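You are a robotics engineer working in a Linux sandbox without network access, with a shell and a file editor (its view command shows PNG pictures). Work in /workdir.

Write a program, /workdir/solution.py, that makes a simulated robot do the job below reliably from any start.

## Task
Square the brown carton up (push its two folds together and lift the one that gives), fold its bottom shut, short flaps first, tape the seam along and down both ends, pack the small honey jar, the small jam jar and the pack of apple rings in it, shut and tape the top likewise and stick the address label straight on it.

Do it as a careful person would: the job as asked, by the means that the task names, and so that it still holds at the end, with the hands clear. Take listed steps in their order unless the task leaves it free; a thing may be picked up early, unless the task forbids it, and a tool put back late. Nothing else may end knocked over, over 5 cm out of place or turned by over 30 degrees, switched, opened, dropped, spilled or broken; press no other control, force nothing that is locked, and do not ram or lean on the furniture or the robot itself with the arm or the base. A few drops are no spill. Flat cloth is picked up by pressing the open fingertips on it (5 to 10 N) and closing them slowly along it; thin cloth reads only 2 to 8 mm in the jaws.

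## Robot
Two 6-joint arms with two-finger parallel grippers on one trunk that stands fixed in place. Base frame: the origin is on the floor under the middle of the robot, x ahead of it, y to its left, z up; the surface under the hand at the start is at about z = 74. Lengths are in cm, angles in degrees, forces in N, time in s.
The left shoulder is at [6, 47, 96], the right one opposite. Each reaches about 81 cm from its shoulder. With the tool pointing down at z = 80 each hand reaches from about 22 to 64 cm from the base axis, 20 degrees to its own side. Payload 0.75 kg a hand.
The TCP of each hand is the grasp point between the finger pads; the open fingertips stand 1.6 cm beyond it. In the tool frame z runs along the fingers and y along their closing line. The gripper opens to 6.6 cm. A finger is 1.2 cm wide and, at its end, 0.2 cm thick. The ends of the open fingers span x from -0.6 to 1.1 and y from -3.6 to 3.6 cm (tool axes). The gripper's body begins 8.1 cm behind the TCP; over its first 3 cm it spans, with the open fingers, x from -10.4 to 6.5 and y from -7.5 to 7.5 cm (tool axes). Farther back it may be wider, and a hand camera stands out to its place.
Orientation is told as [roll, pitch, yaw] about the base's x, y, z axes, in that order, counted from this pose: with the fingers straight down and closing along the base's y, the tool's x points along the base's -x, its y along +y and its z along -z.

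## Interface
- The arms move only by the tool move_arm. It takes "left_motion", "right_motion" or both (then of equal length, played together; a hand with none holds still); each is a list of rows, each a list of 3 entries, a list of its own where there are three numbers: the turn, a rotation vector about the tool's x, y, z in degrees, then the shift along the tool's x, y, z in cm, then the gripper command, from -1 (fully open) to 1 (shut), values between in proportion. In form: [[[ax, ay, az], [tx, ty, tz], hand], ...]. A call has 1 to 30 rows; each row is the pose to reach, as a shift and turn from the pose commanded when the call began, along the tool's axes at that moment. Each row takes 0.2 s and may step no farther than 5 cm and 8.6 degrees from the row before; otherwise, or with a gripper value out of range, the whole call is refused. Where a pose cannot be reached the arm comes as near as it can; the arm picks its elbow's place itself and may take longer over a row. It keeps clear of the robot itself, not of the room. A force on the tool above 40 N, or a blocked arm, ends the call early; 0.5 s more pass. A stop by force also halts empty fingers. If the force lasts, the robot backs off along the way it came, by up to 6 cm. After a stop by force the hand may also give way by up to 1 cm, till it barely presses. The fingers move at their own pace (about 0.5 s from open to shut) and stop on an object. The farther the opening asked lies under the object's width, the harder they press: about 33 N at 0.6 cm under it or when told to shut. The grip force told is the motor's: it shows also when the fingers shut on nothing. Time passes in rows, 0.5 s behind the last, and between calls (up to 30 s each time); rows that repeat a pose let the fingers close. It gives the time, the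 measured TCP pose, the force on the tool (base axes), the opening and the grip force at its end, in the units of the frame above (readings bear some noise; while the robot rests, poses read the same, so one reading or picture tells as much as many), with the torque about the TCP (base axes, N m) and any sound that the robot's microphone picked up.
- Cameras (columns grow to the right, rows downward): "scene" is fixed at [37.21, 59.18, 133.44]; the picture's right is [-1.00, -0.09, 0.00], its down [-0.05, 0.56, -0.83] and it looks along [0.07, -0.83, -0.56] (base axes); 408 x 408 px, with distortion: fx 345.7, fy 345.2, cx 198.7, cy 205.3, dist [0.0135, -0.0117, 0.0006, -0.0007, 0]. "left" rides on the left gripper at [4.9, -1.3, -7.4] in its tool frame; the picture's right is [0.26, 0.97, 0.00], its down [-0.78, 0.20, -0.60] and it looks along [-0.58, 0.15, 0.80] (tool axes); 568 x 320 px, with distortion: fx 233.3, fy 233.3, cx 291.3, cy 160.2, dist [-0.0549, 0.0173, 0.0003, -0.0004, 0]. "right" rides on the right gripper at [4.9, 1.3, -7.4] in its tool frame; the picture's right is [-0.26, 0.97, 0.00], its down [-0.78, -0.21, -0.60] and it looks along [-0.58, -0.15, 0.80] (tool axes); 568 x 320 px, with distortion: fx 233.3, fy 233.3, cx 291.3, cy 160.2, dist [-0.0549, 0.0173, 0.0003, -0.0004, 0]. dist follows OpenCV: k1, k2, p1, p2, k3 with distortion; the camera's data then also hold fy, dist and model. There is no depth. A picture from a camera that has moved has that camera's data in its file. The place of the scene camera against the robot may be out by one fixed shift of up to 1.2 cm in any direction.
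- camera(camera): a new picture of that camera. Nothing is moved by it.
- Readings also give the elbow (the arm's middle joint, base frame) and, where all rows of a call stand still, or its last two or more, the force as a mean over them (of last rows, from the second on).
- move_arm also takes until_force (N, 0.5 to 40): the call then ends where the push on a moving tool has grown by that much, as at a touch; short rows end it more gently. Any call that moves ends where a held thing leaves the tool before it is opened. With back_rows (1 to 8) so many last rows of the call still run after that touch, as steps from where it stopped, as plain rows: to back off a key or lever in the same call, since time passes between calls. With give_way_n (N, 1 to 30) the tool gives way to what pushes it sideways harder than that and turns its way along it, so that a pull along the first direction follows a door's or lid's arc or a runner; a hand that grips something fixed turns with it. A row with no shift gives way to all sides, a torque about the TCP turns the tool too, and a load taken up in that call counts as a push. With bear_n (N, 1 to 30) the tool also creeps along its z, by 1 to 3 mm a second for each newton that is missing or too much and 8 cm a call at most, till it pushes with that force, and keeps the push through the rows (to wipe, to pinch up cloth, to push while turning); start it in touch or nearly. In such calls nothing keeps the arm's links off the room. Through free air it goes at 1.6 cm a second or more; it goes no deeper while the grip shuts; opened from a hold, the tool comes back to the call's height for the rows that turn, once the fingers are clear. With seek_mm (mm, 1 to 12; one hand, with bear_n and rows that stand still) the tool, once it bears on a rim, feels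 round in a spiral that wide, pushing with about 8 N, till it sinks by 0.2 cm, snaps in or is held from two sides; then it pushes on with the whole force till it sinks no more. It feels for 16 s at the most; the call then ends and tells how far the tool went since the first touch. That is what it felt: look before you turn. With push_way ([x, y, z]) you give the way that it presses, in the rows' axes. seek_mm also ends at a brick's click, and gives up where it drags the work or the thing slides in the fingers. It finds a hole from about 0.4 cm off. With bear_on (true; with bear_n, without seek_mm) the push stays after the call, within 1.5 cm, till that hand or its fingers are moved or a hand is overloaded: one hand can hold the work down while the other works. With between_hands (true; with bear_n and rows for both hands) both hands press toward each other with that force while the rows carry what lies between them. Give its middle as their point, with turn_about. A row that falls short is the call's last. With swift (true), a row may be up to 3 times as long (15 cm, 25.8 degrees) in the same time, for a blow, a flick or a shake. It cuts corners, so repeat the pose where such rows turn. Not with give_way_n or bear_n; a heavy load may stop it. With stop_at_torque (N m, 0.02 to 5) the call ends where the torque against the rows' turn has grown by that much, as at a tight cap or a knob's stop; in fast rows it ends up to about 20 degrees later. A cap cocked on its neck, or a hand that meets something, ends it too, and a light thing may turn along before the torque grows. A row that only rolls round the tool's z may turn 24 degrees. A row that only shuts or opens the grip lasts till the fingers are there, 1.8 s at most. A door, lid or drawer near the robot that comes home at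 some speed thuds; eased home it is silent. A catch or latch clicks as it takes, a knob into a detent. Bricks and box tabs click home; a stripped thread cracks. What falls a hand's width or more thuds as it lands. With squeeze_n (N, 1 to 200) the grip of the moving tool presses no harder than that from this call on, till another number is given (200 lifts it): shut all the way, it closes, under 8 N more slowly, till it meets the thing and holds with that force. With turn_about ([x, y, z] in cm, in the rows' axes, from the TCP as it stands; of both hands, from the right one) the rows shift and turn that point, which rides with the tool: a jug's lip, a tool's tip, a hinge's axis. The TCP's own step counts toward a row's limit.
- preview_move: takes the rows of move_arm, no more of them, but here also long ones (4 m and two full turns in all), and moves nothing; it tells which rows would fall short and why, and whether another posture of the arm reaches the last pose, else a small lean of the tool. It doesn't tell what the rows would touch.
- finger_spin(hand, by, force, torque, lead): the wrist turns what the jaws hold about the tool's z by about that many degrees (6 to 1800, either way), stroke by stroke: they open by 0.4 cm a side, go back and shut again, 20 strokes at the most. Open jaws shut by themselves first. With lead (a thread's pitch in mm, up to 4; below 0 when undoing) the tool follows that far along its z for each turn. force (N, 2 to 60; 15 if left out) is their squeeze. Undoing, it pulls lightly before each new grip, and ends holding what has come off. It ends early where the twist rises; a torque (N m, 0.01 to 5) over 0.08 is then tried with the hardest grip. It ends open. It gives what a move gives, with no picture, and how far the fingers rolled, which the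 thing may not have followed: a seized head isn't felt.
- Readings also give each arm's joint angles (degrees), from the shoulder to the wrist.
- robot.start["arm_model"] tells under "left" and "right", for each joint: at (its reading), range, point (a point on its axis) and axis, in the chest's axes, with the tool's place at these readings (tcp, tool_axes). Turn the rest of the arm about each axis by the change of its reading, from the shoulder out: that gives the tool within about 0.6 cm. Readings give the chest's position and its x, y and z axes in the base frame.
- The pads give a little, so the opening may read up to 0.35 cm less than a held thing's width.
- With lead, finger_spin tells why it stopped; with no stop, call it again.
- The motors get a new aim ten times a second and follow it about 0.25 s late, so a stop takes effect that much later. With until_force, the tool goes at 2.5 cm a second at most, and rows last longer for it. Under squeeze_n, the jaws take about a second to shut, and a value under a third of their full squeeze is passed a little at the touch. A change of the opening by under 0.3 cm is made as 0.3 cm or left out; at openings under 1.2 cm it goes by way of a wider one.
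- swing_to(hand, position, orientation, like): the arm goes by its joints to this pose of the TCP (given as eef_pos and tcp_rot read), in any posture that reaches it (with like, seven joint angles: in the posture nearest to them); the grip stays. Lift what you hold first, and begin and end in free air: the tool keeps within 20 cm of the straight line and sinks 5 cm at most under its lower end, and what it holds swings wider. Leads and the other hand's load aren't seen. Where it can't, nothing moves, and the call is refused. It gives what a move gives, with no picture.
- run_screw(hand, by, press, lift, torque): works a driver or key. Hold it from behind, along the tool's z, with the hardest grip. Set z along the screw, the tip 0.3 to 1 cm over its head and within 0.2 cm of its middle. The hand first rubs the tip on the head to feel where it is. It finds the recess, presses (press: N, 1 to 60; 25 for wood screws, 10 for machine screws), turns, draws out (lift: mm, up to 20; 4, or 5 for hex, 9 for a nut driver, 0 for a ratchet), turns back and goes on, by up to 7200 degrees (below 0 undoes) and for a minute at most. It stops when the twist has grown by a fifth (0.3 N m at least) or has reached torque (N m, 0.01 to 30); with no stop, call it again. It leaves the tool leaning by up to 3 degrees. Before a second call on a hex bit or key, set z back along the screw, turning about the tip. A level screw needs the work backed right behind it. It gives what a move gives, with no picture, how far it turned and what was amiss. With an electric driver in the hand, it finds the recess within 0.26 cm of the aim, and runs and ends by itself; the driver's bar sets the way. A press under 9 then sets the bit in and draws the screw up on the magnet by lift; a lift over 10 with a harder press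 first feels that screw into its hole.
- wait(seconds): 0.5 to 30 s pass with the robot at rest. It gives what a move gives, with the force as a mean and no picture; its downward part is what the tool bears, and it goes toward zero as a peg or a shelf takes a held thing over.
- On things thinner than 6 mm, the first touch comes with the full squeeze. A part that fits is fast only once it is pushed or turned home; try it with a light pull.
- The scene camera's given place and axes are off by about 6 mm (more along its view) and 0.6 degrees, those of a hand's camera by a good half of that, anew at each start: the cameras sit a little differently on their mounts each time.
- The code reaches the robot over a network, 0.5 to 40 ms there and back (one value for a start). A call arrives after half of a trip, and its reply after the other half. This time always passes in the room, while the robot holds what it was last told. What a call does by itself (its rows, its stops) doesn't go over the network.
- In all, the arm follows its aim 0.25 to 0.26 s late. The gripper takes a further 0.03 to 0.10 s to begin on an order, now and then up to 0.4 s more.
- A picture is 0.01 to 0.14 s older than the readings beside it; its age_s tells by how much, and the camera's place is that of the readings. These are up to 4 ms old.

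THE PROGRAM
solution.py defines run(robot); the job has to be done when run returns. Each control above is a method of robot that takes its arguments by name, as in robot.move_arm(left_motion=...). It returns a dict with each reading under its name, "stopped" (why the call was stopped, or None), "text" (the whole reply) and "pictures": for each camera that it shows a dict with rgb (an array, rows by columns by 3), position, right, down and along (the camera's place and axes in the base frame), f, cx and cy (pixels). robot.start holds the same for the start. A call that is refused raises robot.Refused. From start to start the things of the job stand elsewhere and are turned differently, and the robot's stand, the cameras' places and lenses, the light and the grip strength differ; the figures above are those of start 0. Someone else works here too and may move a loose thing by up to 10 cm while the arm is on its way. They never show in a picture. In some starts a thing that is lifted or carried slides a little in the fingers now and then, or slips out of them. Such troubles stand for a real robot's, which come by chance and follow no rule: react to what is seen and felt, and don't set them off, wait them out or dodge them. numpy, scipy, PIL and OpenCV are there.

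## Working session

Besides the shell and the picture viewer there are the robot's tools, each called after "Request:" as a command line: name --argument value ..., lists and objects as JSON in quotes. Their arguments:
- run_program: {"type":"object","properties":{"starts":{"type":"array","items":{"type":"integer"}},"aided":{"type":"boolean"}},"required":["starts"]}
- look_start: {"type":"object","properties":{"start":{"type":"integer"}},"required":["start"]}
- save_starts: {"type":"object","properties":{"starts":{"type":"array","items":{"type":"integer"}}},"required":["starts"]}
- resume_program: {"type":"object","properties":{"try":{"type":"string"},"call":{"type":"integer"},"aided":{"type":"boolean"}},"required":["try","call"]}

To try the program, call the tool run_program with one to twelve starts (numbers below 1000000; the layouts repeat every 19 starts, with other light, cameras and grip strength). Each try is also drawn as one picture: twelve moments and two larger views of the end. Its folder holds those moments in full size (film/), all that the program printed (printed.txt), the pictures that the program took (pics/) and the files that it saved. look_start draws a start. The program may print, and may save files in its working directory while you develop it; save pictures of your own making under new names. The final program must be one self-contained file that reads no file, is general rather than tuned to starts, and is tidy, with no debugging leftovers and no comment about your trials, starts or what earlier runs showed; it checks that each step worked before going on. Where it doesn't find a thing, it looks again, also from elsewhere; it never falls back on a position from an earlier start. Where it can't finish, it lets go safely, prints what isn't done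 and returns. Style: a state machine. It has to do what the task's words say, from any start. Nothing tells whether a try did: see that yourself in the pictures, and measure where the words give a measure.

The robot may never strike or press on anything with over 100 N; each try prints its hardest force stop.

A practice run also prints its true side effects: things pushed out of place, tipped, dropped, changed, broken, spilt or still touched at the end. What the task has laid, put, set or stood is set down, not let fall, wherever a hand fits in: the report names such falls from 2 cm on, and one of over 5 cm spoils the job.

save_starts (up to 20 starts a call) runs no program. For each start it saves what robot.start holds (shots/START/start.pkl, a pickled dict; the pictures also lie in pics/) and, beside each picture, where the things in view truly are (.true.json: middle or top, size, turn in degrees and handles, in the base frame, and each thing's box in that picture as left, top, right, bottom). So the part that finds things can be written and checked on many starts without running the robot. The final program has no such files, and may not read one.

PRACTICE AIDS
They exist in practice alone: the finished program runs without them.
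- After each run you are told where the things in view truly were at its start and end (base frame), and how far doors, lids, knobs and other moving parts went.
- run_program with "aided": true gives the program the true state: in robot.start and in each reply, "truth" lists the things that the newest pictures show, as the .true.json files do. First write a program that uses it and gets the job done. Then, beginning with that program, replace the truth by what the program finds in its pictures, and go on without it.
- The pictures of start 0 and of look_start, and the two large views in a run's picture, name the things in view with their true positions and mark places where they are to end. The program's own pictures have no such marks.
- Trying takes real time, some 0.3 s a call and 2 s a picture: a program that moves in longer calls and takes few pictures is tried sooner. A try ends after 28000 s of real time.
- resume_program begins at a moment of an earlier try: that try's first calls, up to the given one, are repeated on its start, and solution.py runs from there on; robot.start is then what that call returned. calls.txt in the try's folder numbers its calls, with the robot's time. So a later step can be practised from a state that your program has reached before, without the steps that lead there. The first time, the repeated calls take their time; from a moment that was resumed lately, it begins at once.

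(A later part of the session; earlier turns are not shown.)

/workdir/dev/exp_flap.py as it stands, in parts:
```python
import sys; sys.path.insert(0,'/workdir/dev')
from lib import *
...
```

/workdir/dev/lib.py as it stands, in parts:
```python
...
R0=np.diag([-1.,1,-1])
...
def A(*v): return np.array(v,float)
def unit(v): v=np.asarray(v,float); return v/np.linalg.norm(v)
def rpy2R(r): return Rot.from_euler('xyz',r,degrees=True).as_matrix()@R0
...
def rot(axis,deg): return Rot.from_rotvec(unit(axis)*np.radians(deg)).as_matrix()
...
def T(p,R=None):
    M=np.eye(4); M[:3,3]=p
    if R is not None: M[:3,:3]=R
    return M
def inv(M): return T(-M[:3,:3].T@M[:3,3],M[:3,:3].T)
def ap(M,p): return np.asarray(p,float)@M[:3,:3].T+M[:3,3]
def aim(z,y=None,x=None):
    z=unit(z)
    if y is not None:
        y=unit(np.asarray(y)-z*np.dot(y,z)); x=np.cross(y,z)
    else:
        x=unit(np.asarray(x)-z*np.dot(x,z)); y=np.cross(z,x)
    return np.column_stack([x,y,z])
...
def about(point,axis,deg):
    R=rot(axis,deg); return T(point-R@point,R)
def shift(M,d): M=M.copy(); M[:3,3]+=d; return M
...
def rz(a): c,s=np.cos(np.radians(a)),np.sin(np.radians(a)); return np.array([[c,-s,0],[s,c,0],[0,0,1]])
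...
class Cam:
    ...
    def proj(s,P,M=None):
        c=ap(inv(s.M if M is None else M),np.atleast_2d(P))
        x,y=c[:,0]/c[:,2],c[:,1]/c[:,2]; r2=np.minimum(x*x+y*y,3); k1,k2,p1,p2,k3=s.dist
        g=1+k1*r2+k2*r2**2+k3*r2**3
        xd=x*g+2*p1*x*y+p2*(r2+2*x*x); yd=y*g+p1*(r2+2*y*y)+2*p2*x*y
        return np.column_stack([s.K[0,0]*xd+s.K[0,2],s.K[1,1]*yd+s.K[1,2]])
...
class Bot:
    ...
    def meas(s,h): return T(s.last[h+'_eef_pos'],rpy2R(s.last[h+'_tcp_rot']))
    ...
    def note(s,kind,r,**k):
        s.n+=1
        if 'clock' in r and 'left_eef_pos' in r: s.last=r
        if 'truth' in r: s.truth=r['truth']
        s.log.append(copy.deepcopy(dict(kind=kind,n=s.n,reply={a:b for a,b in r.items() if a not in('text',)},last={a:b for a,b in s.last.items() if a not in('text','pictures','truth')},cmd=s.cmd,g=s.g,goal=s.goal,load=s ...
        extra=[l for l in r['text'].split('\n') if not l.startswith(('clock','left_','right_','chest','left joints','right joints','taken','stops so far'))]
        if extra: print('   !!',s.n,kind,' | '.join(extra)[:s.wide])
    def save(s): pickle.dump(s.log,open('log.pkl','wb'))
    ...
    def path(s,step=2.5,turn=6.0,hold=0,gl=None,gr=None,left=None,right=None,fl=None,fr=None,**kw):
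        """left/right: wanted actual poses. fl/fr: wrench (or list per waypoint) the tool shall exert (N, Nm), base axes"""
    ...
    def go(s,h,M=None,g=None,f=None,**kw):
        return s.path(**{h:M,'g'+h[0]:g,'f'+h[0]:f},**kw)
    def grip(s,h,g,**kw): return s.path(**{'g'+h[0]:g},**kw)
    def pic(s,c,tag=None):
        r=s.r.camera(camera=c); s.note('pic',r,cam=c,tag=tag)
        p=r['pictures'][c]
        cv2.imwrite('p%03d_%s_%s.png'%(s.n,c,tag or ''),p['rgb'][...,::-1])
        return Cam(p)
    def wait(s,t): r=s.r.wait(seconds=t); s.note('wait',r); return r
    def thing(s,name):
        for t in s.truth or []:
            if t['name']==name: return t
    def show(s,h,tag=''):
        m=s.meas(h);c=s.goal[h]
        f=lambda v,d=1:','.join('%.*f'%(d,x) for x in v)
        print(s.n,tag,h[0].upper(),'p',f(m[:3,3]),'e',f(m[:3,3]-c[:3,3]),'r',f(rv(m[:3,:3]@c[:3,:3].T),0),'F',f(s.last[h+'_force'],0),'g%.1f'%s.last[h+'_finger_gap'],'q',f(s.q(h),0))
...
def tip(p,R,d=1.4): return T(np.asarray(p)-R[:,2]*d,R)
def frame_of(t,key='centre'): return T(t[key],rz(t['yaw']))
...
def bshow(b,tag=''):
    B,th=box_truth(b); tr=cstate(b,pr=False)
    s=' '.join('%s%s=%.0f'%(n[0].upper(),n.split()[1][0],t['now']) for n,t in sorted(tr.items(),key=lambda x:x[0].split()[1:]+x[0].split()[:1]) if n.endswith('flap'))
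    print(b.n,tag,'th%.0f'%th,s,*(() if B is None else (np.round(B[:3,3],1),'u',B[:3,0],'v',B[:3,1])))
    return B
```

View /workdir/view/a.png

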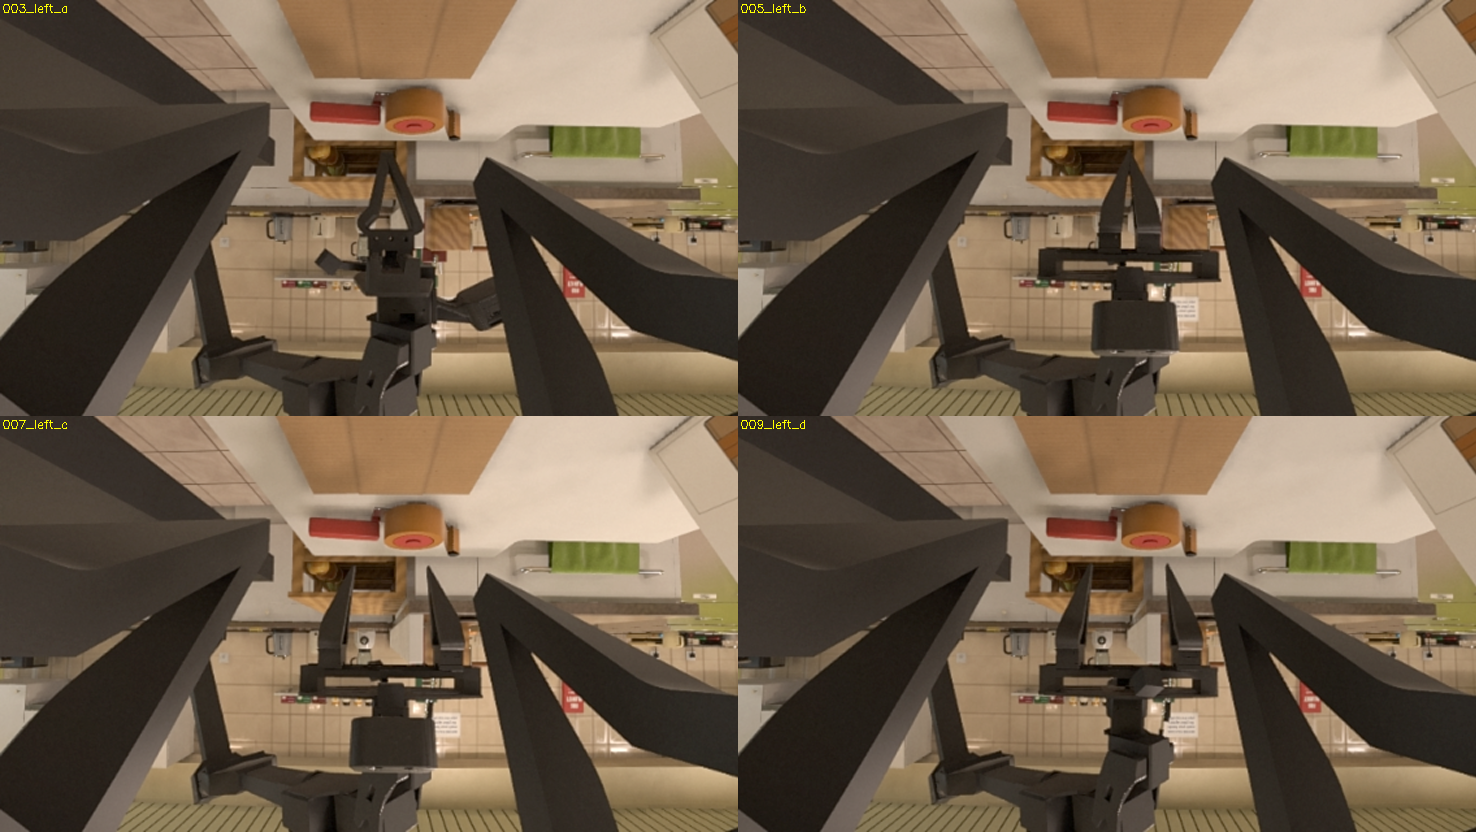

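```bash
cd /workdir; python - <<'E'
import sys; sys.path.insert(0,'/workdir/dev')
from lib import *
log=pickle.load(open('/workdir/runs/008_start18/log.pkl','rb'))
out=[]
for e in log:
    if 'right_eef_pos' in e['reply']: l=e['reply']
    if e['kind']=='pic':
        r=e['reply']; c=Cam(r['pictures']['left']); M=T(l['right_eef_pos'],rpy2R(l['right_tcp_rot']))
        cp=ap(inv(M),c.M[:3,3]); ax=0 if abs(cp[1])>abs(cp[0]) else 1
        s=17; a,z=np.meshgrid(np.arange(-13*s,13*s)/s,np.arange(-22*s,4*s)/s)
        P=np.zeros(a.shape+(3,)); P[...,ax]=a; P[...,2]=z
        uv=c.proj(ap(M,P.reshape(-1,3))).reshape(a.shape+(2,)).astype('f')
        im=cv2.remap(c.rgb[...,::-1].copy(),uv[...,0],uv[...,1],cv2.INTER_CUBIC); im=(255*(im/255.)**.55).astype('uint8')
        for k in range(-12,13,2): cv2.line(im,((k+13)*s,0),((k+13)*s,8 if k else 500),(0,255,255)); cv2.putText(im,str(k),((k+13)*s-6,20),0,.35,(0,0,255))
        for k in range(-20,4,2): cv2.line(im,(0,(k+22)*s),(8 if k else 500,(k+22)*s),(0,255,255)); cv2.putText(im,str(k),(10,(k+22)*s+4),0,.35,(0,0,255))
        cv2.putText(im,'xy'[ax]+' cam '+str(np.round(cp)),(150,40),0,.45,(255,0,0)); out.append(im)
cv2.imwrite('view/a.png',np.hstack([out[0],out[1],out[3]])); print('ok')
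E
```

```text
ok
```

View /workdir/view/a.png

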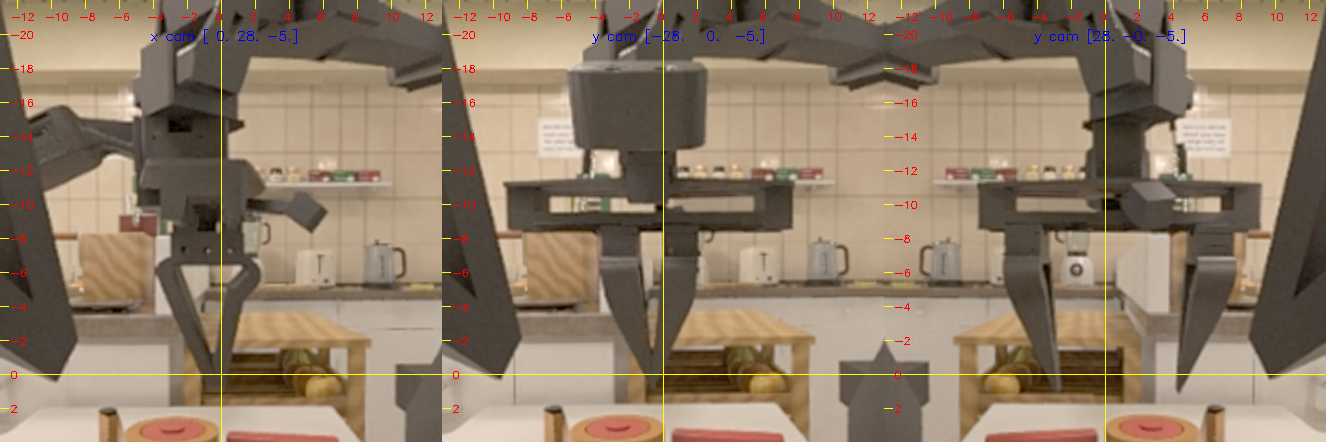

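```bash
cd /workdir
cat > solution.py <<'E'
import sys; sys.path.insert(0,'/workdir/dev')
from lib import *
def run(robot):
    b=Bot(robot,('029',41))
    try: main(b)
    finally: b.save()
def sc(a): return np.sin(np.radians(a)),np.cos(np.radians(a))
def rim(b,tag):
    b.pic('scene'); B=bshow(b,tag); u=unit(B[:3,0]*A(1,1,0)); u=u*np.sign(u@A(1,-1,0))
    return T(B[:3,3]+Z*4.8,np.column_stack([u,np.cross(Z,u),Z]))
def hook(F,sg,f,d=2.2):
    t=np.interp(f,[30,100],[50,0]); s,k=sc(f); out=X*sg; m=sc(max(t+17,f))
    E=out*10-Z*.38+7.15*(-out*s+Z*k)+(out*k+Z*s)*.35
    return F@tip(E+d*(out*m[0]-Z*m[1])+(out*k+Z*s)*.2,aim(-Z*sc(t)[1]+out*sc(t)[0],x=-Y),1.6)
def main(b):
    b.pic('scene'); B=bshow(b); u,v,w=B[:3,:3].T
    M=tip(ap(B,[0,-6.5,7.175]),aim(v,x=u),1.6)
    b.go('right',M,step=1.5); b.grip('right',1,hold=4)
    H=inv(B)@M
    c=B[:3,3]; way=[]
    for a in np.linspace(0,90,7)[1:]:
        r=np.radians(a); Rb=rot(u,-a)@B[:3,:3]
        way.append(T([c[0]-10*a/90,c[1],74+7.4*np.cos(r)+12*np.sin(r)+2],Rb)@H)
    b.go('right',way,step=1.5,turn=4)
    E=rz(45)@np.column_stack([-Y,-Z,X])
    b.go('right',T([37.5,-16,88],E)@H,step=1.5,turn=4)
    b.go('right',T([37.5,-16,85.9],E)@H,step=.5)
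    b.grip('right',-.5,hold=2); b.go('right',shift(b.goal['right'],Z*8))
    for sg in (1,-1):
        F=rim(b,'hook')
        b.go('right',[shift(hook(F,sg,0),Z*4),shift(hook(F,sg,0),Z*1)],g=1)
        b.go('right',hook(F,sg,0),f=-Z*7,step=.5); f0=0
        for f in (25,55,104):
            an=np.linspace(f0,f,int((f-f0)/6)+2)[1:]
            b.go('right',[hook(F,sg,a) for a in an],f=[-Z*np.interp(a,[10,40],[7,3])-F[:3,0]*sg*2*sc(a)[1] for a in an],step=.5); bshow(b,'at %d'%f); f0=f
        b.wait(3); b.go('right',shift(b.goal['right'],Z*13),f=0)
    F=rim(b,'shorts')
    R=aim(-Z*sc(18)[1]-X*sc(18)[0],x=-Y); yo=R[:,1]*np.sign(R[2,1])*3.4
    W=lambda z,u=-5: F@tip(A(u,-2.5,z)-yo,R,1.6)
    b.go('right',[W(11),W(4.5)],g=-1); b.pic('right'); b.go('right',W(-.1,-4.6),f=-Z*5,step=.5); bshow(b,'W2'); b.show('right'); b.pic('right')
    def Lf(f):
        ga=np.interp(f,[30,90],[15,30]); d=np.interp(f,[20,55],[2,0]); r=np.interp(f,[55,90],[7.15,5.6]); s,k=sc(f)
        p=ap(F,A(-5.5,7,0)+r*(-Y*s+Z*k)+(Y*k+Z*s)*.35); a=A(0,-1,0); R=aim(-Z*sc(ga)[0]+a*sc(ga)[1],x=-Z-a)
        return T(p-R@A(.6+d*.33,0,1.6-d),R)
    b.go('left',[shift(Lf(0),A(0,5,2)),shift(Lf(0),Z*1)],g=1); b.go('left',Lf(0),f=-Z*6,step=.5); f0=0
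    for f in (20,50,92):
        b.go('left',[Lf(a) for a in np.linspace(f0,f,int((f-f0)/6)+2)[1:]],f=-Z*6-F[:3,1]*3*sc(f)[1],step=.5); bshow(b,'at %d'%f); b.show('left'); f0=f
    b.pic('scene')
E
cat runs/029_start18/calls.txt | sed -n 38,44p | cut -c1-80; V=1 python dev/dry.py 029 41 | grep -v "^[0-9]* at\|rel\|!!"
```

```text
38 86.3 s camera
39 90.0 s move_arm
40 92.6 s swing_to
41 95.2 s move_arm
42 96.7 s move_arm
43 102.2 s move_arm
44 104.5 s move_arm
DRY FAIL [45] RuntimeError('unreachable left [53.43 -9.88 96.08] None')
42  th89 Bb=0 Fb=0 Lb=0 Rb=0 Bt=0 Ft=0 Lt=0 Rt=-0 [ 46.2 -18.1  81.4] u [ 0.02 -1.   -0.  ] v [ 1.    0.02 -0.  ]
50 hook th89 Bb=0 Fb=0 Lb=0 Rb=0 Bt=0 Ft=0 Lt=0 Rt=-0 [ 46.2 -18.1  81.4] u [ 0.02 -1.   -0.  ] v [ 1.    0.02 -0.  ]
58 hook th89 Bb=0 Fb=0 Lb=0 Rb=0 Bt=0 Ft=0 Lt=0 Rt=-0 [ 46.2 -18.1  81.4] u [ 0.02 -1.   -0.  ] v [ 1.    0.02 -0.  ]
66 shorts th89 Bb=0 Fb=0 Lb=0 Rb=0 Bt=0 Ft=0 Lt=0 Rt=-0 [ 46.2 -18.1  81.4] u [ 0.02 -1.   -0.  ] v [ 1.    0.02 -0.  ]
69 W2 th89 Bb=0 Fb=0 Lb=0 Rb=0 Bt=0 Ft=0 Lt=0 Rt=-0 [ 46.2 -18.1  81.4] u [ 0.02 -1.   -0.  ] v [ 1.    0.02 -0.  ]
69  R p 43.1,-17.8,84.8 e -0.5,-0.5,-1.7 r -1,2,-0 F -2,-6,5 g5.3 q 32,27,95,20,52,20
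```

```bash
cd /workdir; python - <<'E'
s=open('solution.py').read()
s=s.replace("def rim(b,tag):\n","def rim(b,tag):\n    if hasattr(b.r,'worst'): return T([38,-17,90.7],rz(-45))\n")
open('solution.py','w').write(s)
E
V=1 python dev/dry.py 029 41 | grep -v "^[0-9]* at\|rel\|!!"
```

```text
dry ok, t=153
42  th89 Bb=0 Fb=0 Lb=0 Rb=0 Bt=0 Ft=0 Lt=0 Rt=-0 [ 46.2 -18.1  81.4] u [ 0.02 -1.   -0.  ] v [ 1.    0.02 -0.  ]
66 W2 th89 Bb=0 Fb=0 Lb=0 Rb=0 Bt=0 Ft=0 Lt=0 Rt=-0 [ 46.2 -18.1  81.4] u [ 0.02 -1.   -0.  ] v [ 1.    0.02 -0.  ]
66  R p 35.3,-18.5,89.7 e -0.3,-0.4,-1.4 r -1,2,-0 F -2,-6,5 g5.3 q 36,19,98,19,69,-17
70  L p 36.8,-10.7,96.2 e -0.7,-0.4,-2.4 r 2,1,-1 F 2,-2,-0 g4.0 q -51,38,80,-98,38,113
71  L p 34.6,-10.8,95.8 e -0.8,0.1,-0.9 r 1,0,-1 F 2,-2,-0 g4.0 q -54,35,83,-93,34,109
72  L p 34.9,-10.8,89.8 e -0.2,0.2,-2.4 r 2,1,-0 F 2,-2,-0 g4.0 q -55,40,79,-75,31,93
```

Request:
resume_program --try "029_start18" --call 41 --aided true

```text
start 18: the program ran to its end; ended at 162 s after 32 calls; force stops 0; side effects: parcel left bottom is still touched; parcel back bottom is still touched; parcel right bottom is still touched; parcel front bottom is still touched; picture: runs/033_start18/film.png
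truly, at the start (base frame, cm): brown carton middle [45.4, -8.2, 74.2], turned -89.0 degrees; small honey jar middle [47.6, 20.8, 78.2], turned -74.0 degrees; brown carton inside top [41.2, -8.2, 81.3], turned -89.0 degrees; small jam jar middle [40.6, 18.8, 78.2], turned -74.0 degrees; pack of apple rings middle [33.5, 16.8, 78.3], turned -74.0 degrees; address label middle [57.8, 16.5, 81.5], turned -90.0 degrees; brown carton left bottom flap middle [37.3, -5.2, 74.8], turned to 0.0 degrees (shut 90.0, open 0.0); brown carton front bottom flap middle [37.0, -8.3, 74.2], turned to 0.0 degrees (shut 90.0, open 0.0); brown carton back bottom flap middle [37.1, -22.2, 75.1], turned to 0.0 degrees (shut 90.0, open 0.0); brown carton left wall middle [45.3, -5.2, 74.8], turned to 2.0 degrees (shut 90.0, open 0.0); brown carton right bottom flap middle [37.5, -25.3, 74.4], turned to -0.0 degrees (shut 90.0, open 0.0); brown carton back wall middle [45.5, -22.2, 75.1], turned to 178.0 degrees (shut 90.0, open 0.0); farm goods board middle [40.6, 18.8, 74.4], turned -74.0 degrees; brown carton right wall middle [45.5, -25.2, 74.4], turned to 2.0 degrees (shut 90.0, open 0.0); brown carton left top flap middle [53.3, -5.1, 74.8], turned to 0.0 degrees (shut 90.0, open 0.0); brown carton front top flap middle [53.8, -8.1, 74.2], turned to 0.0 degrees (shut 90.0, open 0.0)
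truly, at the end (base frame, cm): brown carton middle [34.7, -21.3, 85.9], turned -49.0 degrees; small honey jar middle [47.6, 20.8, 78.2], turned -74.0 degrees; brown carton inside top [40.1, -16.5, 89.9], turned -49.0 degrees; small jam jar middle [40.6, 18.8, 78.2], turned -74.0 degrees; pack of apple rings middle [33.5, 16.8, 78.3], turned -74.0 degrees; address label middle [57.8, 16.5, 81.5], turned -90.0 degrees; brown carton left bottom flap middle [35.6, -11.2, 89.7], turned to 96.6 degrees (shut 90.0, open 0.0); brown carton front bottom flap middle [34.5, -21.5, 94.3], turned to -7.5 degrees (shut 90.0, open 0.0); brown carton left wall middle [33.1, -8.7, 85.7], turned to 92.6 degrees (shut 90.0, open 0.0); brown carton back bottom flap middle [42.6, -13.4, 91.8], turned to 67.3 degrees (shut 90.0, open 0.0); brown carton right bottom flap middle [44.2, -21.3, 90.2], turned to 89.8 degrees (shut 90.0, open 0.0); brown carton back wall middle [45.0, -11.3, 85.6], turned to 87.4 degrees (shut 90.0, open 0.0); brown carton front top flap middle [34.4, -21.5, 77.5], turned to -1.9 degrees (shut 90.0, open 0.0); brown carton right wall middle [46.6, -23.9, 85.7], turned to 92.6 degrees (shut 90.0, open 0.0); brown carton left top flap middle [33.0, -8.8, 77.7], turned to 0.0 degrees (shut 90.0, open 0.0); brown carton back top flap middle [44.1, -12.2, 77.4], turned to 17.6 degrees (shut 90.0, open 0.0)
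truly, parts that move: brown carton left bottom flap turns from 90 (shut) to 0 (open) degrees: 0 at the start, -0.2 to 101.7 on the way, 96.6 at the end; brown carton front bottom flap turns from 90 (shut) to 0 (open) degrees: 0 at the start, -7.5 to 0.4 on the way, -7.5 at the end; brown carton back bottom flap turns from 90 (shut) to 0 (open) degrees: 0 at the start, -1.5 to 67.3 on the way, 67.3 at the end; brown carton left wall turns from 90 (shut) to 0 (open) degrees: 2 at the start, 2 to 92.6 on the way, 92.6 at the end; brown carton right bottom flap turns from 90 (shut) to 0 (open) degrees: -0 at the start, -0.2 to 106.8 on the way, 89.8 at the end; brown carton back wall turns from 90 (shut) to 0 (open) degrees: 178 at the start, 87.4 to 178 on the way, 87.4 at the end; brown carton right wall turns from 90 (shut) to 0 (open) degrees: 2 at the start, 2 to 92.6 on the way, 92.6 at the end; brown carton left top flap turns from 90 (shut) to 0 (open) degrees: 0 at the start, 0 to 0 on the way, 0 at the end
42  th89 Bb=0 Fb=0 Lb=0 Rb=0 Bt=0 Ft=0 Lt=0 Rt=-0 [ 46.2 -18.1  81.4] u [ 0.02 -1.   -0.  ] v [ 1.    0.02 -0.  ]
52 at 25 th86 Bb=-1 Fb=0 Lb=0 Rb=22 Bt=1 Ft=-0 Lt=0 Rt=-0 [ 37.9 -16.3  85.9] u [ 0.71 -0.71  0.  ] v [ 0.  0. -1.]
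53 at 55 th86 Bb=-1 Fb=0 Lb=0 Rb=49 Bt=-0 Ft=1 Lt=0 Rt=-0 [ 37.6 -16.1  85.9] u [ 0.71 -0.71  0.  ] v [ 0.  0. -1.]
54 at 104 th87 Bb=-2 Fb=0 Lb=0 Rb=104 Bt=0 Ft=3 Lt=0 Rt=-0 [ 37.5 -16.2  85.9] u [ 0.7  -0.71  0.  ] v [-0. -0. -1.]
59 at 25 th88 Bb=-2 Fb=0 Lb=30 Rb=60 Bt=2 Ft=-0 Lt=0 Rt=-0 [ 37.6 -16.1  85.9] u [ 0.69 -0.72  0.  ] v [ 0. -0. -1.]
60 at 55 th89 Bb=-2 Fb=0 Lb=62 Rb=60 Bt=3 Ft=-0 Lt=0 Rt=-0 [ 37.8 -16.1  85.9] u [ 0.68 -0.73 -0.  ] v [-0.  0. -1.]
61 at 104 th88 Bb=-2 Fb=0 Lb=100 Rb=60 Bt=2 Ft=0 Lt=0 Rt=-0 [ 38.1 -16.5  85.9] u [ 0.69 -0.73 -0.  ] v [-0.  0. -1.]
66 W2 th87 Bb=-2 Fb=0 Lb=95 Rb=89 Bt=1 Ft=1 Lt=0 [ 38.9 -17.7  85.9] u [ 0.69 -0.72 -0.  ] v [ 0.  0. -1.]
66  R p 35.3,-18.1,90.8 e -0.3,0.1,-0.2 r -0,0,0 F -0,2,8 g6.5 q 36,18,98,19,69,-17
70 at 20 th87 Bb=8 Fb=0 Lb=96 Rb=90 Bt=1 Ft=1 Lt=0 [ 38.9 -17.7  85.9] u [ 0.69 -0.72 -0.  ] v [-0. -0. -1.]
70  L p 37.4,-10.3,99.1 e -0.2,0.1,0.5 r 0,-1,-0 F -2,8,5 g0.0 q -51,35,80,-98,38,113
71 at 50 th89 Bb=14 Fb=0 Lb=97 Rb=91 Bt=-0 Ft=3 Lt=0 [ 38.7 -17.5  85.9] u [ 0.72 -0.69 -0.  ] v [ 0.  0. -1.]
71  L p 35.7,-10.6,98.7 e 0.3,0.3,2.0 r -1,-3,0 F 9,-5,8 g0.0 q -53,33,82,-94,34,110
72 at 92 th93 Bb=67 Fb=-8 Lb=97 Rb=90 Bt=18 Ft=-2 Lt=0 [ 39.8 -16.3  85.7] u [ 0.66 -0.75  0.  ] v [-0.02 -0.02 -1.  ]
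72  L p 33.5,-11.9,93.8 e -1.5,-0.8,1.6 r -1,-2,-2 F -8,-2,9 g0.0 q -56,37,79,-77,31,95
```

```bash
cd /workdir; cp solution.py dev/exp_fold.py
sed -n '7,60p' runs/024_start18/solution.py; echo; sed -n '7,60p' runs/025_start18/solution.py; cat runs/033_start18/calls.txt | sed -n 64,70p
```

```text
NOSE=A(14.25,0,0)
def GP(p,tilt=0,yaw=89,side=0):
    z=rz(yaw)@X; R=np.column_stack([-Z,np.cross(-z,-Z),-z])@rz(tilt)
    R=rot(np.cross(z,Z),side)@R
    return T(np.asarray(p)-R@NOSE,R)
def gun(b,tag=''):
    t=b.thing('red tape gun'); G=b.meas('right')@b.mem['H']
    if not t: return
    c=np.array(t['centre']); d=c-t['handles'][0]; d0=G[:3,:3]@A(9.38,1.72,0)
    print(b.n,tag,'side %.1f'%np.degrees(np.arcsin(d[1]/9.54)),'dc',c-G[:3,3],'dd',d-d0,'e',b.meas('right')[:3,3]-b.goal['right'][:3,3],b.last['right_finger_gap'],b.last['right_force'])
def main(b):
    b.sync()
    b.go('right',T([38,-44,100],R0))
    b.pic('right','find'); G=frame_of(b.thing('red tape gun')); n,v=G[:3,0],G[:3,1]
    R=aim(-Z,x=-n); P=ap(G,[-4.5,-1.72,0]); P[2]=76; M=tip(P,R,1.6)
    b.go('right',[M@T([0,0,-8]),M@T([0,0,-2]),M],g=-.3,step=1.5); b.grip('right',1,hold=4)
    H=inv(b.meas('right'))@frame_of(b.thing('red tape gun'))
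    b.go('right',[shift(M,Z*13),shift(M,Z*24)],step=1,f=Z*3)
    t=b.thing('red tape gun'); a=np.degrees(np.arcsin((t['handles'][0][2]-t['centre'][2])/9.38)); print(a)
    b.mem['H']=H=about(A(0,0,1.3),Y,a)@H; Hi=inv(H); gun(b)
    RL=aim(-Z*np.cos(.7)-Y*np.sin(.7),x=Y)
    b.path(left=[tip(A(45,-5,84),RL,1.6),tip(A(45,-5,75.2),RL,1.6)],right=GP([54,-22,82],side=6)@Hi,turn=4); b.path(fl=-Z*8)
    b.show('right'); gun(b); b.pic('left','0')
    for tilt,F in((0,8),(35,6),(-35,6)):
        g=lambda x,z: GP([x,-22,z],tilt,side=4)@Hi
        b.go('right',g(54,79),step=1,turn=4,f=Z*3); b.go('right',g(54,76.3),step=.7); gun(b,'down'); b.go('right',f=-Z*F); gun(b,'press')
        for x in(51,46):
            b.go('right',g(x,76.3),step=.7); gun(b,x)
        b.pic('left','run')
        b.go('right',g(45,79),step=.7,f=Z*3); gun(b,'lift'); b.pic('left','lift')

NOSE=A(14.2,-5.1,0)
def GP(p,tilt=0,yaw=89,side=0):
    z=rz(yaw)@X; R=np.column_stack([-Z,np.cross(-z,-Z),-z])@rz(tilt)
    R=rot(np.cross(z,Z),side)@R
    return T(np.asarray(p)-R@NOSE,R)
def gun(b,tag=''):
    t=b.thing('red tape gun'); G=b.meas('right')@b.mem['H']
    if not t: return
    c=np.array(t['centre']); d=c-t['handles'][0]; d0=G[:3,:3]@A(9.38,1.72,0)
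    print(b.n,tag,'side %.1f'%np.degrees(np.arcsin(d[1]/9.54)),'dc',c-G[:3,3],'dd',d-d0,'e',b.meas('right')[:3,3]-b.goal['right'][:3,3],b.last['right_finger_gap'],b.last['right_force'])
def main(b):
    Hi=inv(b.mem['H'])
    for tilt,F,x0 in((10,14,51),(-15,4,44),(-33,4,41)):
        g=lambda x,z: GP([x,-22,z],tilt,side=5)@Hi
        b.go('right',g(x0,79),step=1,turn=4,f=Z*3); b.go('right',g(x0,76.3),step=.7); gun(b,'down'); b.go('right',f=-Z*F,hold=3); gun(b,'press'); b.pic('left','press')
        for x in(x0-2,x0-5):
            b.go('right',g(x,76.3),step=.5); gun(b,x)
        b.pic('left','run')
        b.go('right',g(x0-6,79),step=.7,f=Z*3); gun(b,'lift'); b.pic('left','lift')
64 147.4 s move_arm
65 147.4 s camera
66 149.9 s move_arm
67 149.9 s camera
68 152.2 s move_arm
69 153.3 s move_arm
70 155.4 s move_arm
```

```bash
cd /workdir; cat > solution.py <<'E'
import sys; sys.path.insert(0,'/workdir/dev')
from lib import *
def run(robot):
    b=Bot(robot,('033',67))
    try: main(b)
    finally: b.save()
def sc(a): return np.sin(np.radians(a)),np.cos(np.radians(a))
def rim(b,tag):
    b.pic('scene'); B=bshow(b,tag); u=unit(B[:3,0]*A(1,1,0)); u=u*np.sign(u@A(1,-1,0))
    return T(B[:3,3]+Z*4.8,np.column_stack([u,np.cross(Z,u),Z]))
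def main(b):
    F=rim(b,'W2'); b.go('right',f=-Z*9)
    def Lf(f):
        ga=np.interp(f,[30,90],[22,32]); r=5.8; s,k=sc(f)
        p=ap(F,A(-5.5,7,0)+r*(-Y*s+Z*k)+(Y*k+Z*s)*.7); a=A(0,-1,0)
        return tip(p,aim(-Z*sc(ga)[0]+a*sc(ga)[1],x=-Z-a),1.6)
    b.go('left',[shift(Lf(-14),A(0,5,3)),Lf(-14)],g=1); f0=-14
    for f in (20,50,94):
        an=np.linspace(f0,f,int((f-f0)/6)+2)[1:]
        b.go('left',[Lf(a) for a in an],f=[-Z*(2+5*sc(a)[0])-F[:3,1]*3*sc(a)[1] for a in an],step=.5); bshow(b,'at %d'%f); b.show('left'); f0=f
    b.go('right',[shift(b.goal['right'],Z*10)],f=0); F=rim(b,'far')
    def Rf(f):
        t=np.interp(f,[0,90],[25,25]); s,k=sc(f)
        p=ap(F,A(3,-7,0)+5.8*(Y*s+Z*k)+(-Y*k+Z*s)*.7)
        return tip(p,F[:3,:3]@aim(-Z*sc(t)[1]+Y*sc(t)[0],x=-Y),1.6)
    b.go('right',[shift(Rf(-22),Z*4),Rf(-22)],g=0); f0=-22
    for f in (30,94):
        an=np.linspace(f0,f,int((f-f0)/6)+2)[1:]
        b.go('right',[Rf(a) for a in an],f=[-Z*(2+4*sc(a)[0])+F[:3,1]*3*sc(a)[1] for a in an],step=.5); bshow(b,'at %d'%f); b.show('right'); f0=f
    b.wait(3); b.path(left=shift(b.goal['left'],A(0,3,8)),right=shift(b.goal['right'],A(-2,-4,10)),fl=0,fr=0); F=rim(b,'free')
    b.go('right',T([38,-44,100],R0))
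    b.pic('right','find'); G=frame_of(b.thing('red tape gun')); n,v=G[:3,0],G[:3,1]
    RL=F[:3,:3]@aim(-Z+X,x=-Z); Hd=lambda z: tip(ap(F,[-6.5,0,z]),RL,1.6)
    b.go('left',Hd(6),g=-.4); b.go('left',Hd(.6),f=-Z*16,step=.5); bshow(b,'hold'); b.show('left'); b.pic('left')
    R=aim(-Z,x=-n); P=ap(G,[-4.5,-1.72,0]); P[2]=76; M=tip(P,R,1.6)
    b.go('right',[M@T([0,0,-8]),M@T([0,0,-2]),M],g=-.3,step=1.5); b.grip('right',1,hold=4)
    H=inv(b.meas('right'))@frame_of(b.thing('red tape gun'))
    b.go('right',[shift(M,Z*13),shift(M,Z*24)],step=1,f=Z*3)
    t=b.thing('red tape gun'); a=np.degrees(np.arcsin((t['handles'][0][2]-t['centre'][2])/9.38)); print(a)
    b.mem['H']=about(A(0,0,1.3),Y,a)@H; b.mem['G']=G; b.mem['M']=M; b.pic('scene')
E
V=1 python dev/dry.py 033 67 | grep -v "^[0-9]* at\|rel\|!!"
```

```text
DRY FAIL [32] TypeError("'NoneType' object is not subscriptable")
68 W2 th87 Bb=-2 Fb=0 Lb=95 Rb=89 Bt=1 Ft=1 Lt=0 Rt=-0 [ 38.8 -17.6  85.9] u [ 0.69 -0.72 -0.01] v [-0.01  0.01 -1.  ]
71  L p 38.4,-8.7,95.3 e -0.7,-0.4,-1.7 r 1,1,-1 F -0,0,0 g4.0 q -49,37,79,-85,38,103
72  L p 36.6,-10.2,93.3 e -0.6,-0.1,-2.4 r 2,1,-1 F -0,0,0 g4.0 q -52,38,78,-79,35,97
73  L p 35.6,-11.2,89.2 e -0.2,0.2,-2.6 r 2,1,-0 F -0,0,0 g4.0 q -54,42,75,-69,32,87
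75 far th87 Bb=-2 Fb=0 Lb=95 Rb=89 Bt=1 Ft=1 Lt=0 Rt=-0 [ 38.8 -17.6  85.9] u [ 0.69 -0.72 -0.01] v [-0.01  0.01 -1.  ]
77  R p 37.2,-23.3,96.8 e 0.2,0.2,-0.7 r -1,1,0 F -0,2,8 g6.5 q 36,-5,117,5,44,-11
78  R p 38.9,-21.3,90.7 e -0.7,-0.3,-1.8 r -1,2,0 F -0,2,8 g6.5 q 36,6,117,6,35,-11
81 free th87 Bb=-2 Fb=0 Lb=95 Rb=89 Bt=1 Ft=1 Lt=0 Rt=-0 [ 38.8 -17.6  85.9] u [ 0.69 -0.72 -0.01] v [-0.01  0.01 -1.  ]
```

```bash
cd /workdir; python - <<'E'
s=open('dev/dry.py').read()
s=s.replace("        s.pics=","        for x in pickle.load(open('/workdir/runs/024_start18/log.pkl','rb')):\n            for t in x['reply'].get('truth',[]): s.tr.setdefault(t['name'],t)\n        s.pics=")
open('dev/dry.py','w').write(s)
E
python dev/dry.py 033 67
```

```text
dry ok, t=194
```

Request:
resume_program --try "033_start18" --call 67 --aided true

```text
start 18: the program crashed; ended at 182 s after 16 calls; force stops 1, the hardest at 40 N; side effects: none; picture: runs/034_start18/film.png
truly, at the start (base frame, cm): brown carton middle [45.4, -8.2, 74.2], turned -89.0 degrees; small honey jar middle [47.6, 20.8, 78.2], turned -74.0 degrees; brown carton inside top [41.2, -8.2, 81.3], turned -89.0 degrees; small jam jar middle [40.6, 18.8, 78.2], turned -74.0 degrees; pack of apple rings middle [33.5, 16.8, 78.3], turned -74.0 degrees; address label middle [57.8, 16.5, 81.5], turned -90.0 degrees; brown carton left bottom flap middle [37.3, -5.2, 74.8], turned to 0.0 degrees (shut 90.0, open 0.0); brown carton front bottom flap middle [37.0, -8.3, 74.2], turned to 0.0 degrees (shut 90.0, open 0.0); brown carton back bottom flap middle [37.1, -22.2, 75.1], turned to 0.0 degrees (shut 90.0, open 0.0); brown carton left wall middle [45.3, -5.2, 74.8], turned to 2.0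 degrees (shut 90.0, open 0.0); brown carton right bottom flap middle [37.5, -25.3, 74.4], turned to -0.0 degrees (shut 90.0, open 0.0); brown carton back wall middle [45.5, -22.2, 75.1], turned to 178.0 degrees (shut 90.0, open 0.0); farm goods board middle [40.6, 18.8, 74.4], turned -74.0 degrees; brown carton right wall middle [45.5, -25.2, 74.4], turned to 2.0 degrees (shut 90.0, open 0.0); brown carton left top flap middle [53.3, -5.1, 74.8], turned to 0.0 degrees (shut 90.0, open 0.0); brown carton front top flap middle [53.8, -8.1, 74.2], turned to 0.0 degrees (shut 90.0, open 0.0)
truly, at the end (base frame, cm): brown carton middle [41.3, -26.7, 85.9], turned -4.0 degrees; small honey jar middle [47.6, 20.8, 78.2], turned -74.0 degrees; brown carton inside top [41.9, -19.5, 90.1], turned -4.0 degrees; small jam jar middle [40.6, 18.8, 78.2], turned -74.0 degrees; pack of apple rings middle [33.5, 16.8, 78.3], turned -74.0 degrees; address label middle [57.8, 16.5, 81.5], turned -90.0 degrees; brown carton back bottom flap middle [42.4, -12.7, 94.3], turned to 6.3 degrees (shut 90.0, open 0.0); brown carton left bottom flap middle [34.9, -18.9, 91.9], turned to 63.7 degrees (shut 90.0, open 0.0); brown carton back wall middle [42.5, -12.3, 85.9], turned to 90.1 degrees (shut 90.0, open 0.0); brown carton front bottom flap middle [41.3, -26.6, 94.3], turned to 1.4 degrees (shut 90.0, open 0.0); brown carton left wall middle [31.7, -18.7, 85.9], turned to 89.9 degrees (shut 90.0, open 0.0); brown carton right bottom flap middle [48.9, -20.0, 91.9], turned to 63.8 degrees (shut 90.0, open 0.0); brown carton back top flap middle [42.5, -12.3, 77.5], turned to -0.1 degrees (shut 90.0, open 0.0); brown carton right wall middle [52.0, -20.3, 85.9], turned to 89.9 degrees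 (shut 90.0, open 0.0); brown carton left top flap middle [31.7, -18.7, 77.9], turned to 0.0 degrees (shut 90.0, open 0.0); red tape gun middle [46.1, -43.1, 76.9], turned -15.0 degrees
truly, parts that move: brown carton left bottom flap turns from 90 (shut) to 0 (open) degrees: 0 at the start, -0.2 to 101.7 on the way, 63.7 at the end; brown carton front bottom flap turns from 90 (shut) to 0 (open) degrees: 0 at the start, 0 to 6.3 on the way, 1.4 at the end; brown carton back bottom flap turns from 90 (shut) to 0 (open) degrees: 0 at the start, -1.5 to 22 on the way, 6.3 at the end; brown carton left wall turns from 90 (shut) to 0 (open) degrees: 2 at the start, 2 to 89.9 on the way, 89.9 at the end; brown carton right bottom flap turns from 90 (shut) to 0 (open) degrees: -0 at the start, -0.2 to 106.8 on the way, 63.8 at the end; brown carton back wall turns from 90 (shut) to 0 (open) degrees: 178 at the start, 90.1 to 178 on the way, 90.1 at the end; brown carton right wall turns from 90 (shut) to 0 (open) degrees: 2 at the start, 2 to 89.9 on the way, 89.9 at the end; brown carton left top flap turns from 90 (shut) to 0 (open) degrees: 0 at the start, 0 to 0 on the way, 0 at the end
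38.9 -17.7  85.9] u [ 0.69 -0.72 -0.  ] v [ 0.  0. -1.]
71 at 20 th87 Bb=12 Fb=1 Lb=99 Rb=90 Bt=1 Ft=1 Lt=0 [ 38.5 -18.4  85.9] u [ 0.74 -0.68 -0.  ] v [-0.  0. -1.]
71  L p 39.6,-8.2,97.8 e 0.4,0.2,0.9 r -1,-1,0 F 4,3,4 g0.0 q -48,35,79,-85,39,103
72 at 50 th87 Bb=22 Fb=6 Lb=100 Rb=90 Bt=-2 Ft=6 Lt=0 [ 38.  -19.   85.9] u [ 0.76 -0.66 -0.  ] v [ 0.  0. -1.]
72  L p 38.6,-9.2,95.9 e 1.4,1.0,0.2 r 0,-1,1 F -0,14,5 g0.0 q -50,36,78,-80,35,97
73 at 94 th87 Bb=8 Fb=-0 Lb=102 Rb=87 Bt=-3 Ft=3 Lt=0 [ 36.8 -21.6  85.9] u [ 0.88 -0.48 -0.  ] v [ 0.  0. -1.]
73  L p 36.8,-10.8,91.8 e 0.8,0.7,-0.1 r 1,-1,1 F -4,13,5 g0.0 q -53,40,75,-68,32,86
75 far th90 Bb=7 Fb=-0 Lb=64 Rb=68 Bt=-2 Ft=2 Lt=0 Rt=-0 [ 36.7 -22.4  85.9] u [ 0.88 -0.47 -0.  ] v [-0. -0. -1.]
77 at 30 th90 Bb=7 Fb=5 Lb=64 Rb=68 Bt=-0 Ft=1 Lt=0 Rt=-0 [ 40.  -21.   86.4] u [ 1.   -0.03  0.  ] v [-0.   -0.07 -1.  ]
77  R p 36.8,-28.8,97.3 e -0.0,-0.3,-0.2 r -0,0,0 F -6,-5,0 g3.3 q 22,-9,121,20,51,-51
   !! 78 move stopped in row 16 (right hand): the force on the tool passed its limit at 40 N (the readings are from after the stop); the commanded pose is now the m
78 at 94 th90 Bb=6 Fb=6 Lb=64 Rb=64 Bt=-0 Ft=-1 Lt=0 Rt=-0 [ 42.1 -19.6  85.9] u [ 1.   -0.06 -0.  ] v [-0. -0. -1.]
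78  R p 39.1,-27.9,95.8 e 0.0,0.0,0.0 r 0,0,0 F 2,-0,-1 g3.3 q 23,-5,120,19,45,-50
81 free th90 Bb=6 Fb=1 Lb=64 Rb=64 Bt=-0 Ft=-1 Lt=0 [ 41.9 -19.5  85.9] u [ 1.   -0.08  0.  ] v [ 0. -0. -1.]
Traceback (most recent call last):
  File "solution.py", line 5, in run
    try: main(b)
         ~~~~^^^
  File "solution.py", line 34, in main
    b.go('left',Hd(6),g=-.4); b.go('left',Hd(.6),f=-Z*16,step=.5); bshow(b,'hold'); b.show('left'); b.pic('left')
    ~~~~^^^^^^^^^^^^^^^^^^^^
  File "/workdir/dev/lib.py", line 175, in go
    return s.path(**{h:M,'g'+h[0]:g,'f'+h[0]:f},**kw)
           ~~~~~~^^^^^^^^^^^^^^^^^^^^^^^^^^^^^^^^^^^^
  File "/workdir/dev/lib.py", line 148, in path
    if qn is None or k.margin(qn)<-15 or (qn<k.rng[:,0]).any() or (qn>k.rng[:,1]).any(): raise RuntimeError('unreachable %s %s %s'%(h,M[:3,3],qn))
                                                                                         ^^^^^^^^^^^^^^^^^^^^^^^^^^^^^^^^^^^^^^^^^^^^^^^^^^^^^^^^^
RuntimeError: unreachable left [ 34.61 -16.82  98.23] None
```

```bash
cd /workdir
python - <<'E'
s=open('solution.py').read()
a=s.index("    F=rim(b,'W2')"); c=s.index("    b.wait(3); b.path(left")
s=s[:a]+'''    def long(h,F):
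        sg=1 if h=='left' else -1; out=Y*sg; a=F[:3,:3]@unit(A(sg,-sg,0))
        def P(f):
            ga=np.interp(f,[30,90],[2,32]); d=np.interp(f,[35,65],[3,0]); r=np.interp(f,[65,90],[7.15,5.7]); s,k=sc(f)
            p=ap(F,A(-4*sg,7*sg,0)+r*(-out*s+Z*k)+(out*k+Z*s)*.35); R=aim(-Z*sc(ga)[0]+a*sc(ga)[1],x=-Z-a)
            return T(p-R@A(.6+d*.33,0,1.6-d),R)
        b.go(h,[shift(P(0),-a*5+Z*4),shift(P(0),Z*1.2)],g=1); b.go(h,P(0),f=-Z*6,step=.5); f0=0
        for f in (20,50,92):
            an=np.linspace(f0,f,int((f-f0)/6)+2)[1:]
            b.go(h,[P(x) for x in an],f=[-Z*7-F[:3,1]*sg*3*sc(x)[1] for x in an],step=.5); bshow(b,'at %d'%f); b.show(h); f0=f
    F=rim(b,'W2'); long('left',F)
    b.go('right',[shift(b.goal['right'],Z*10),shift(b.goal['right'],A(0,-12,14))],f=0); F=rim(b,'far'); long('right',F)
'''+s[c:]
open('solution.py','w').write(s)
E
python dev/dry.py 033 67
```

```text
dry ok, t=200
```

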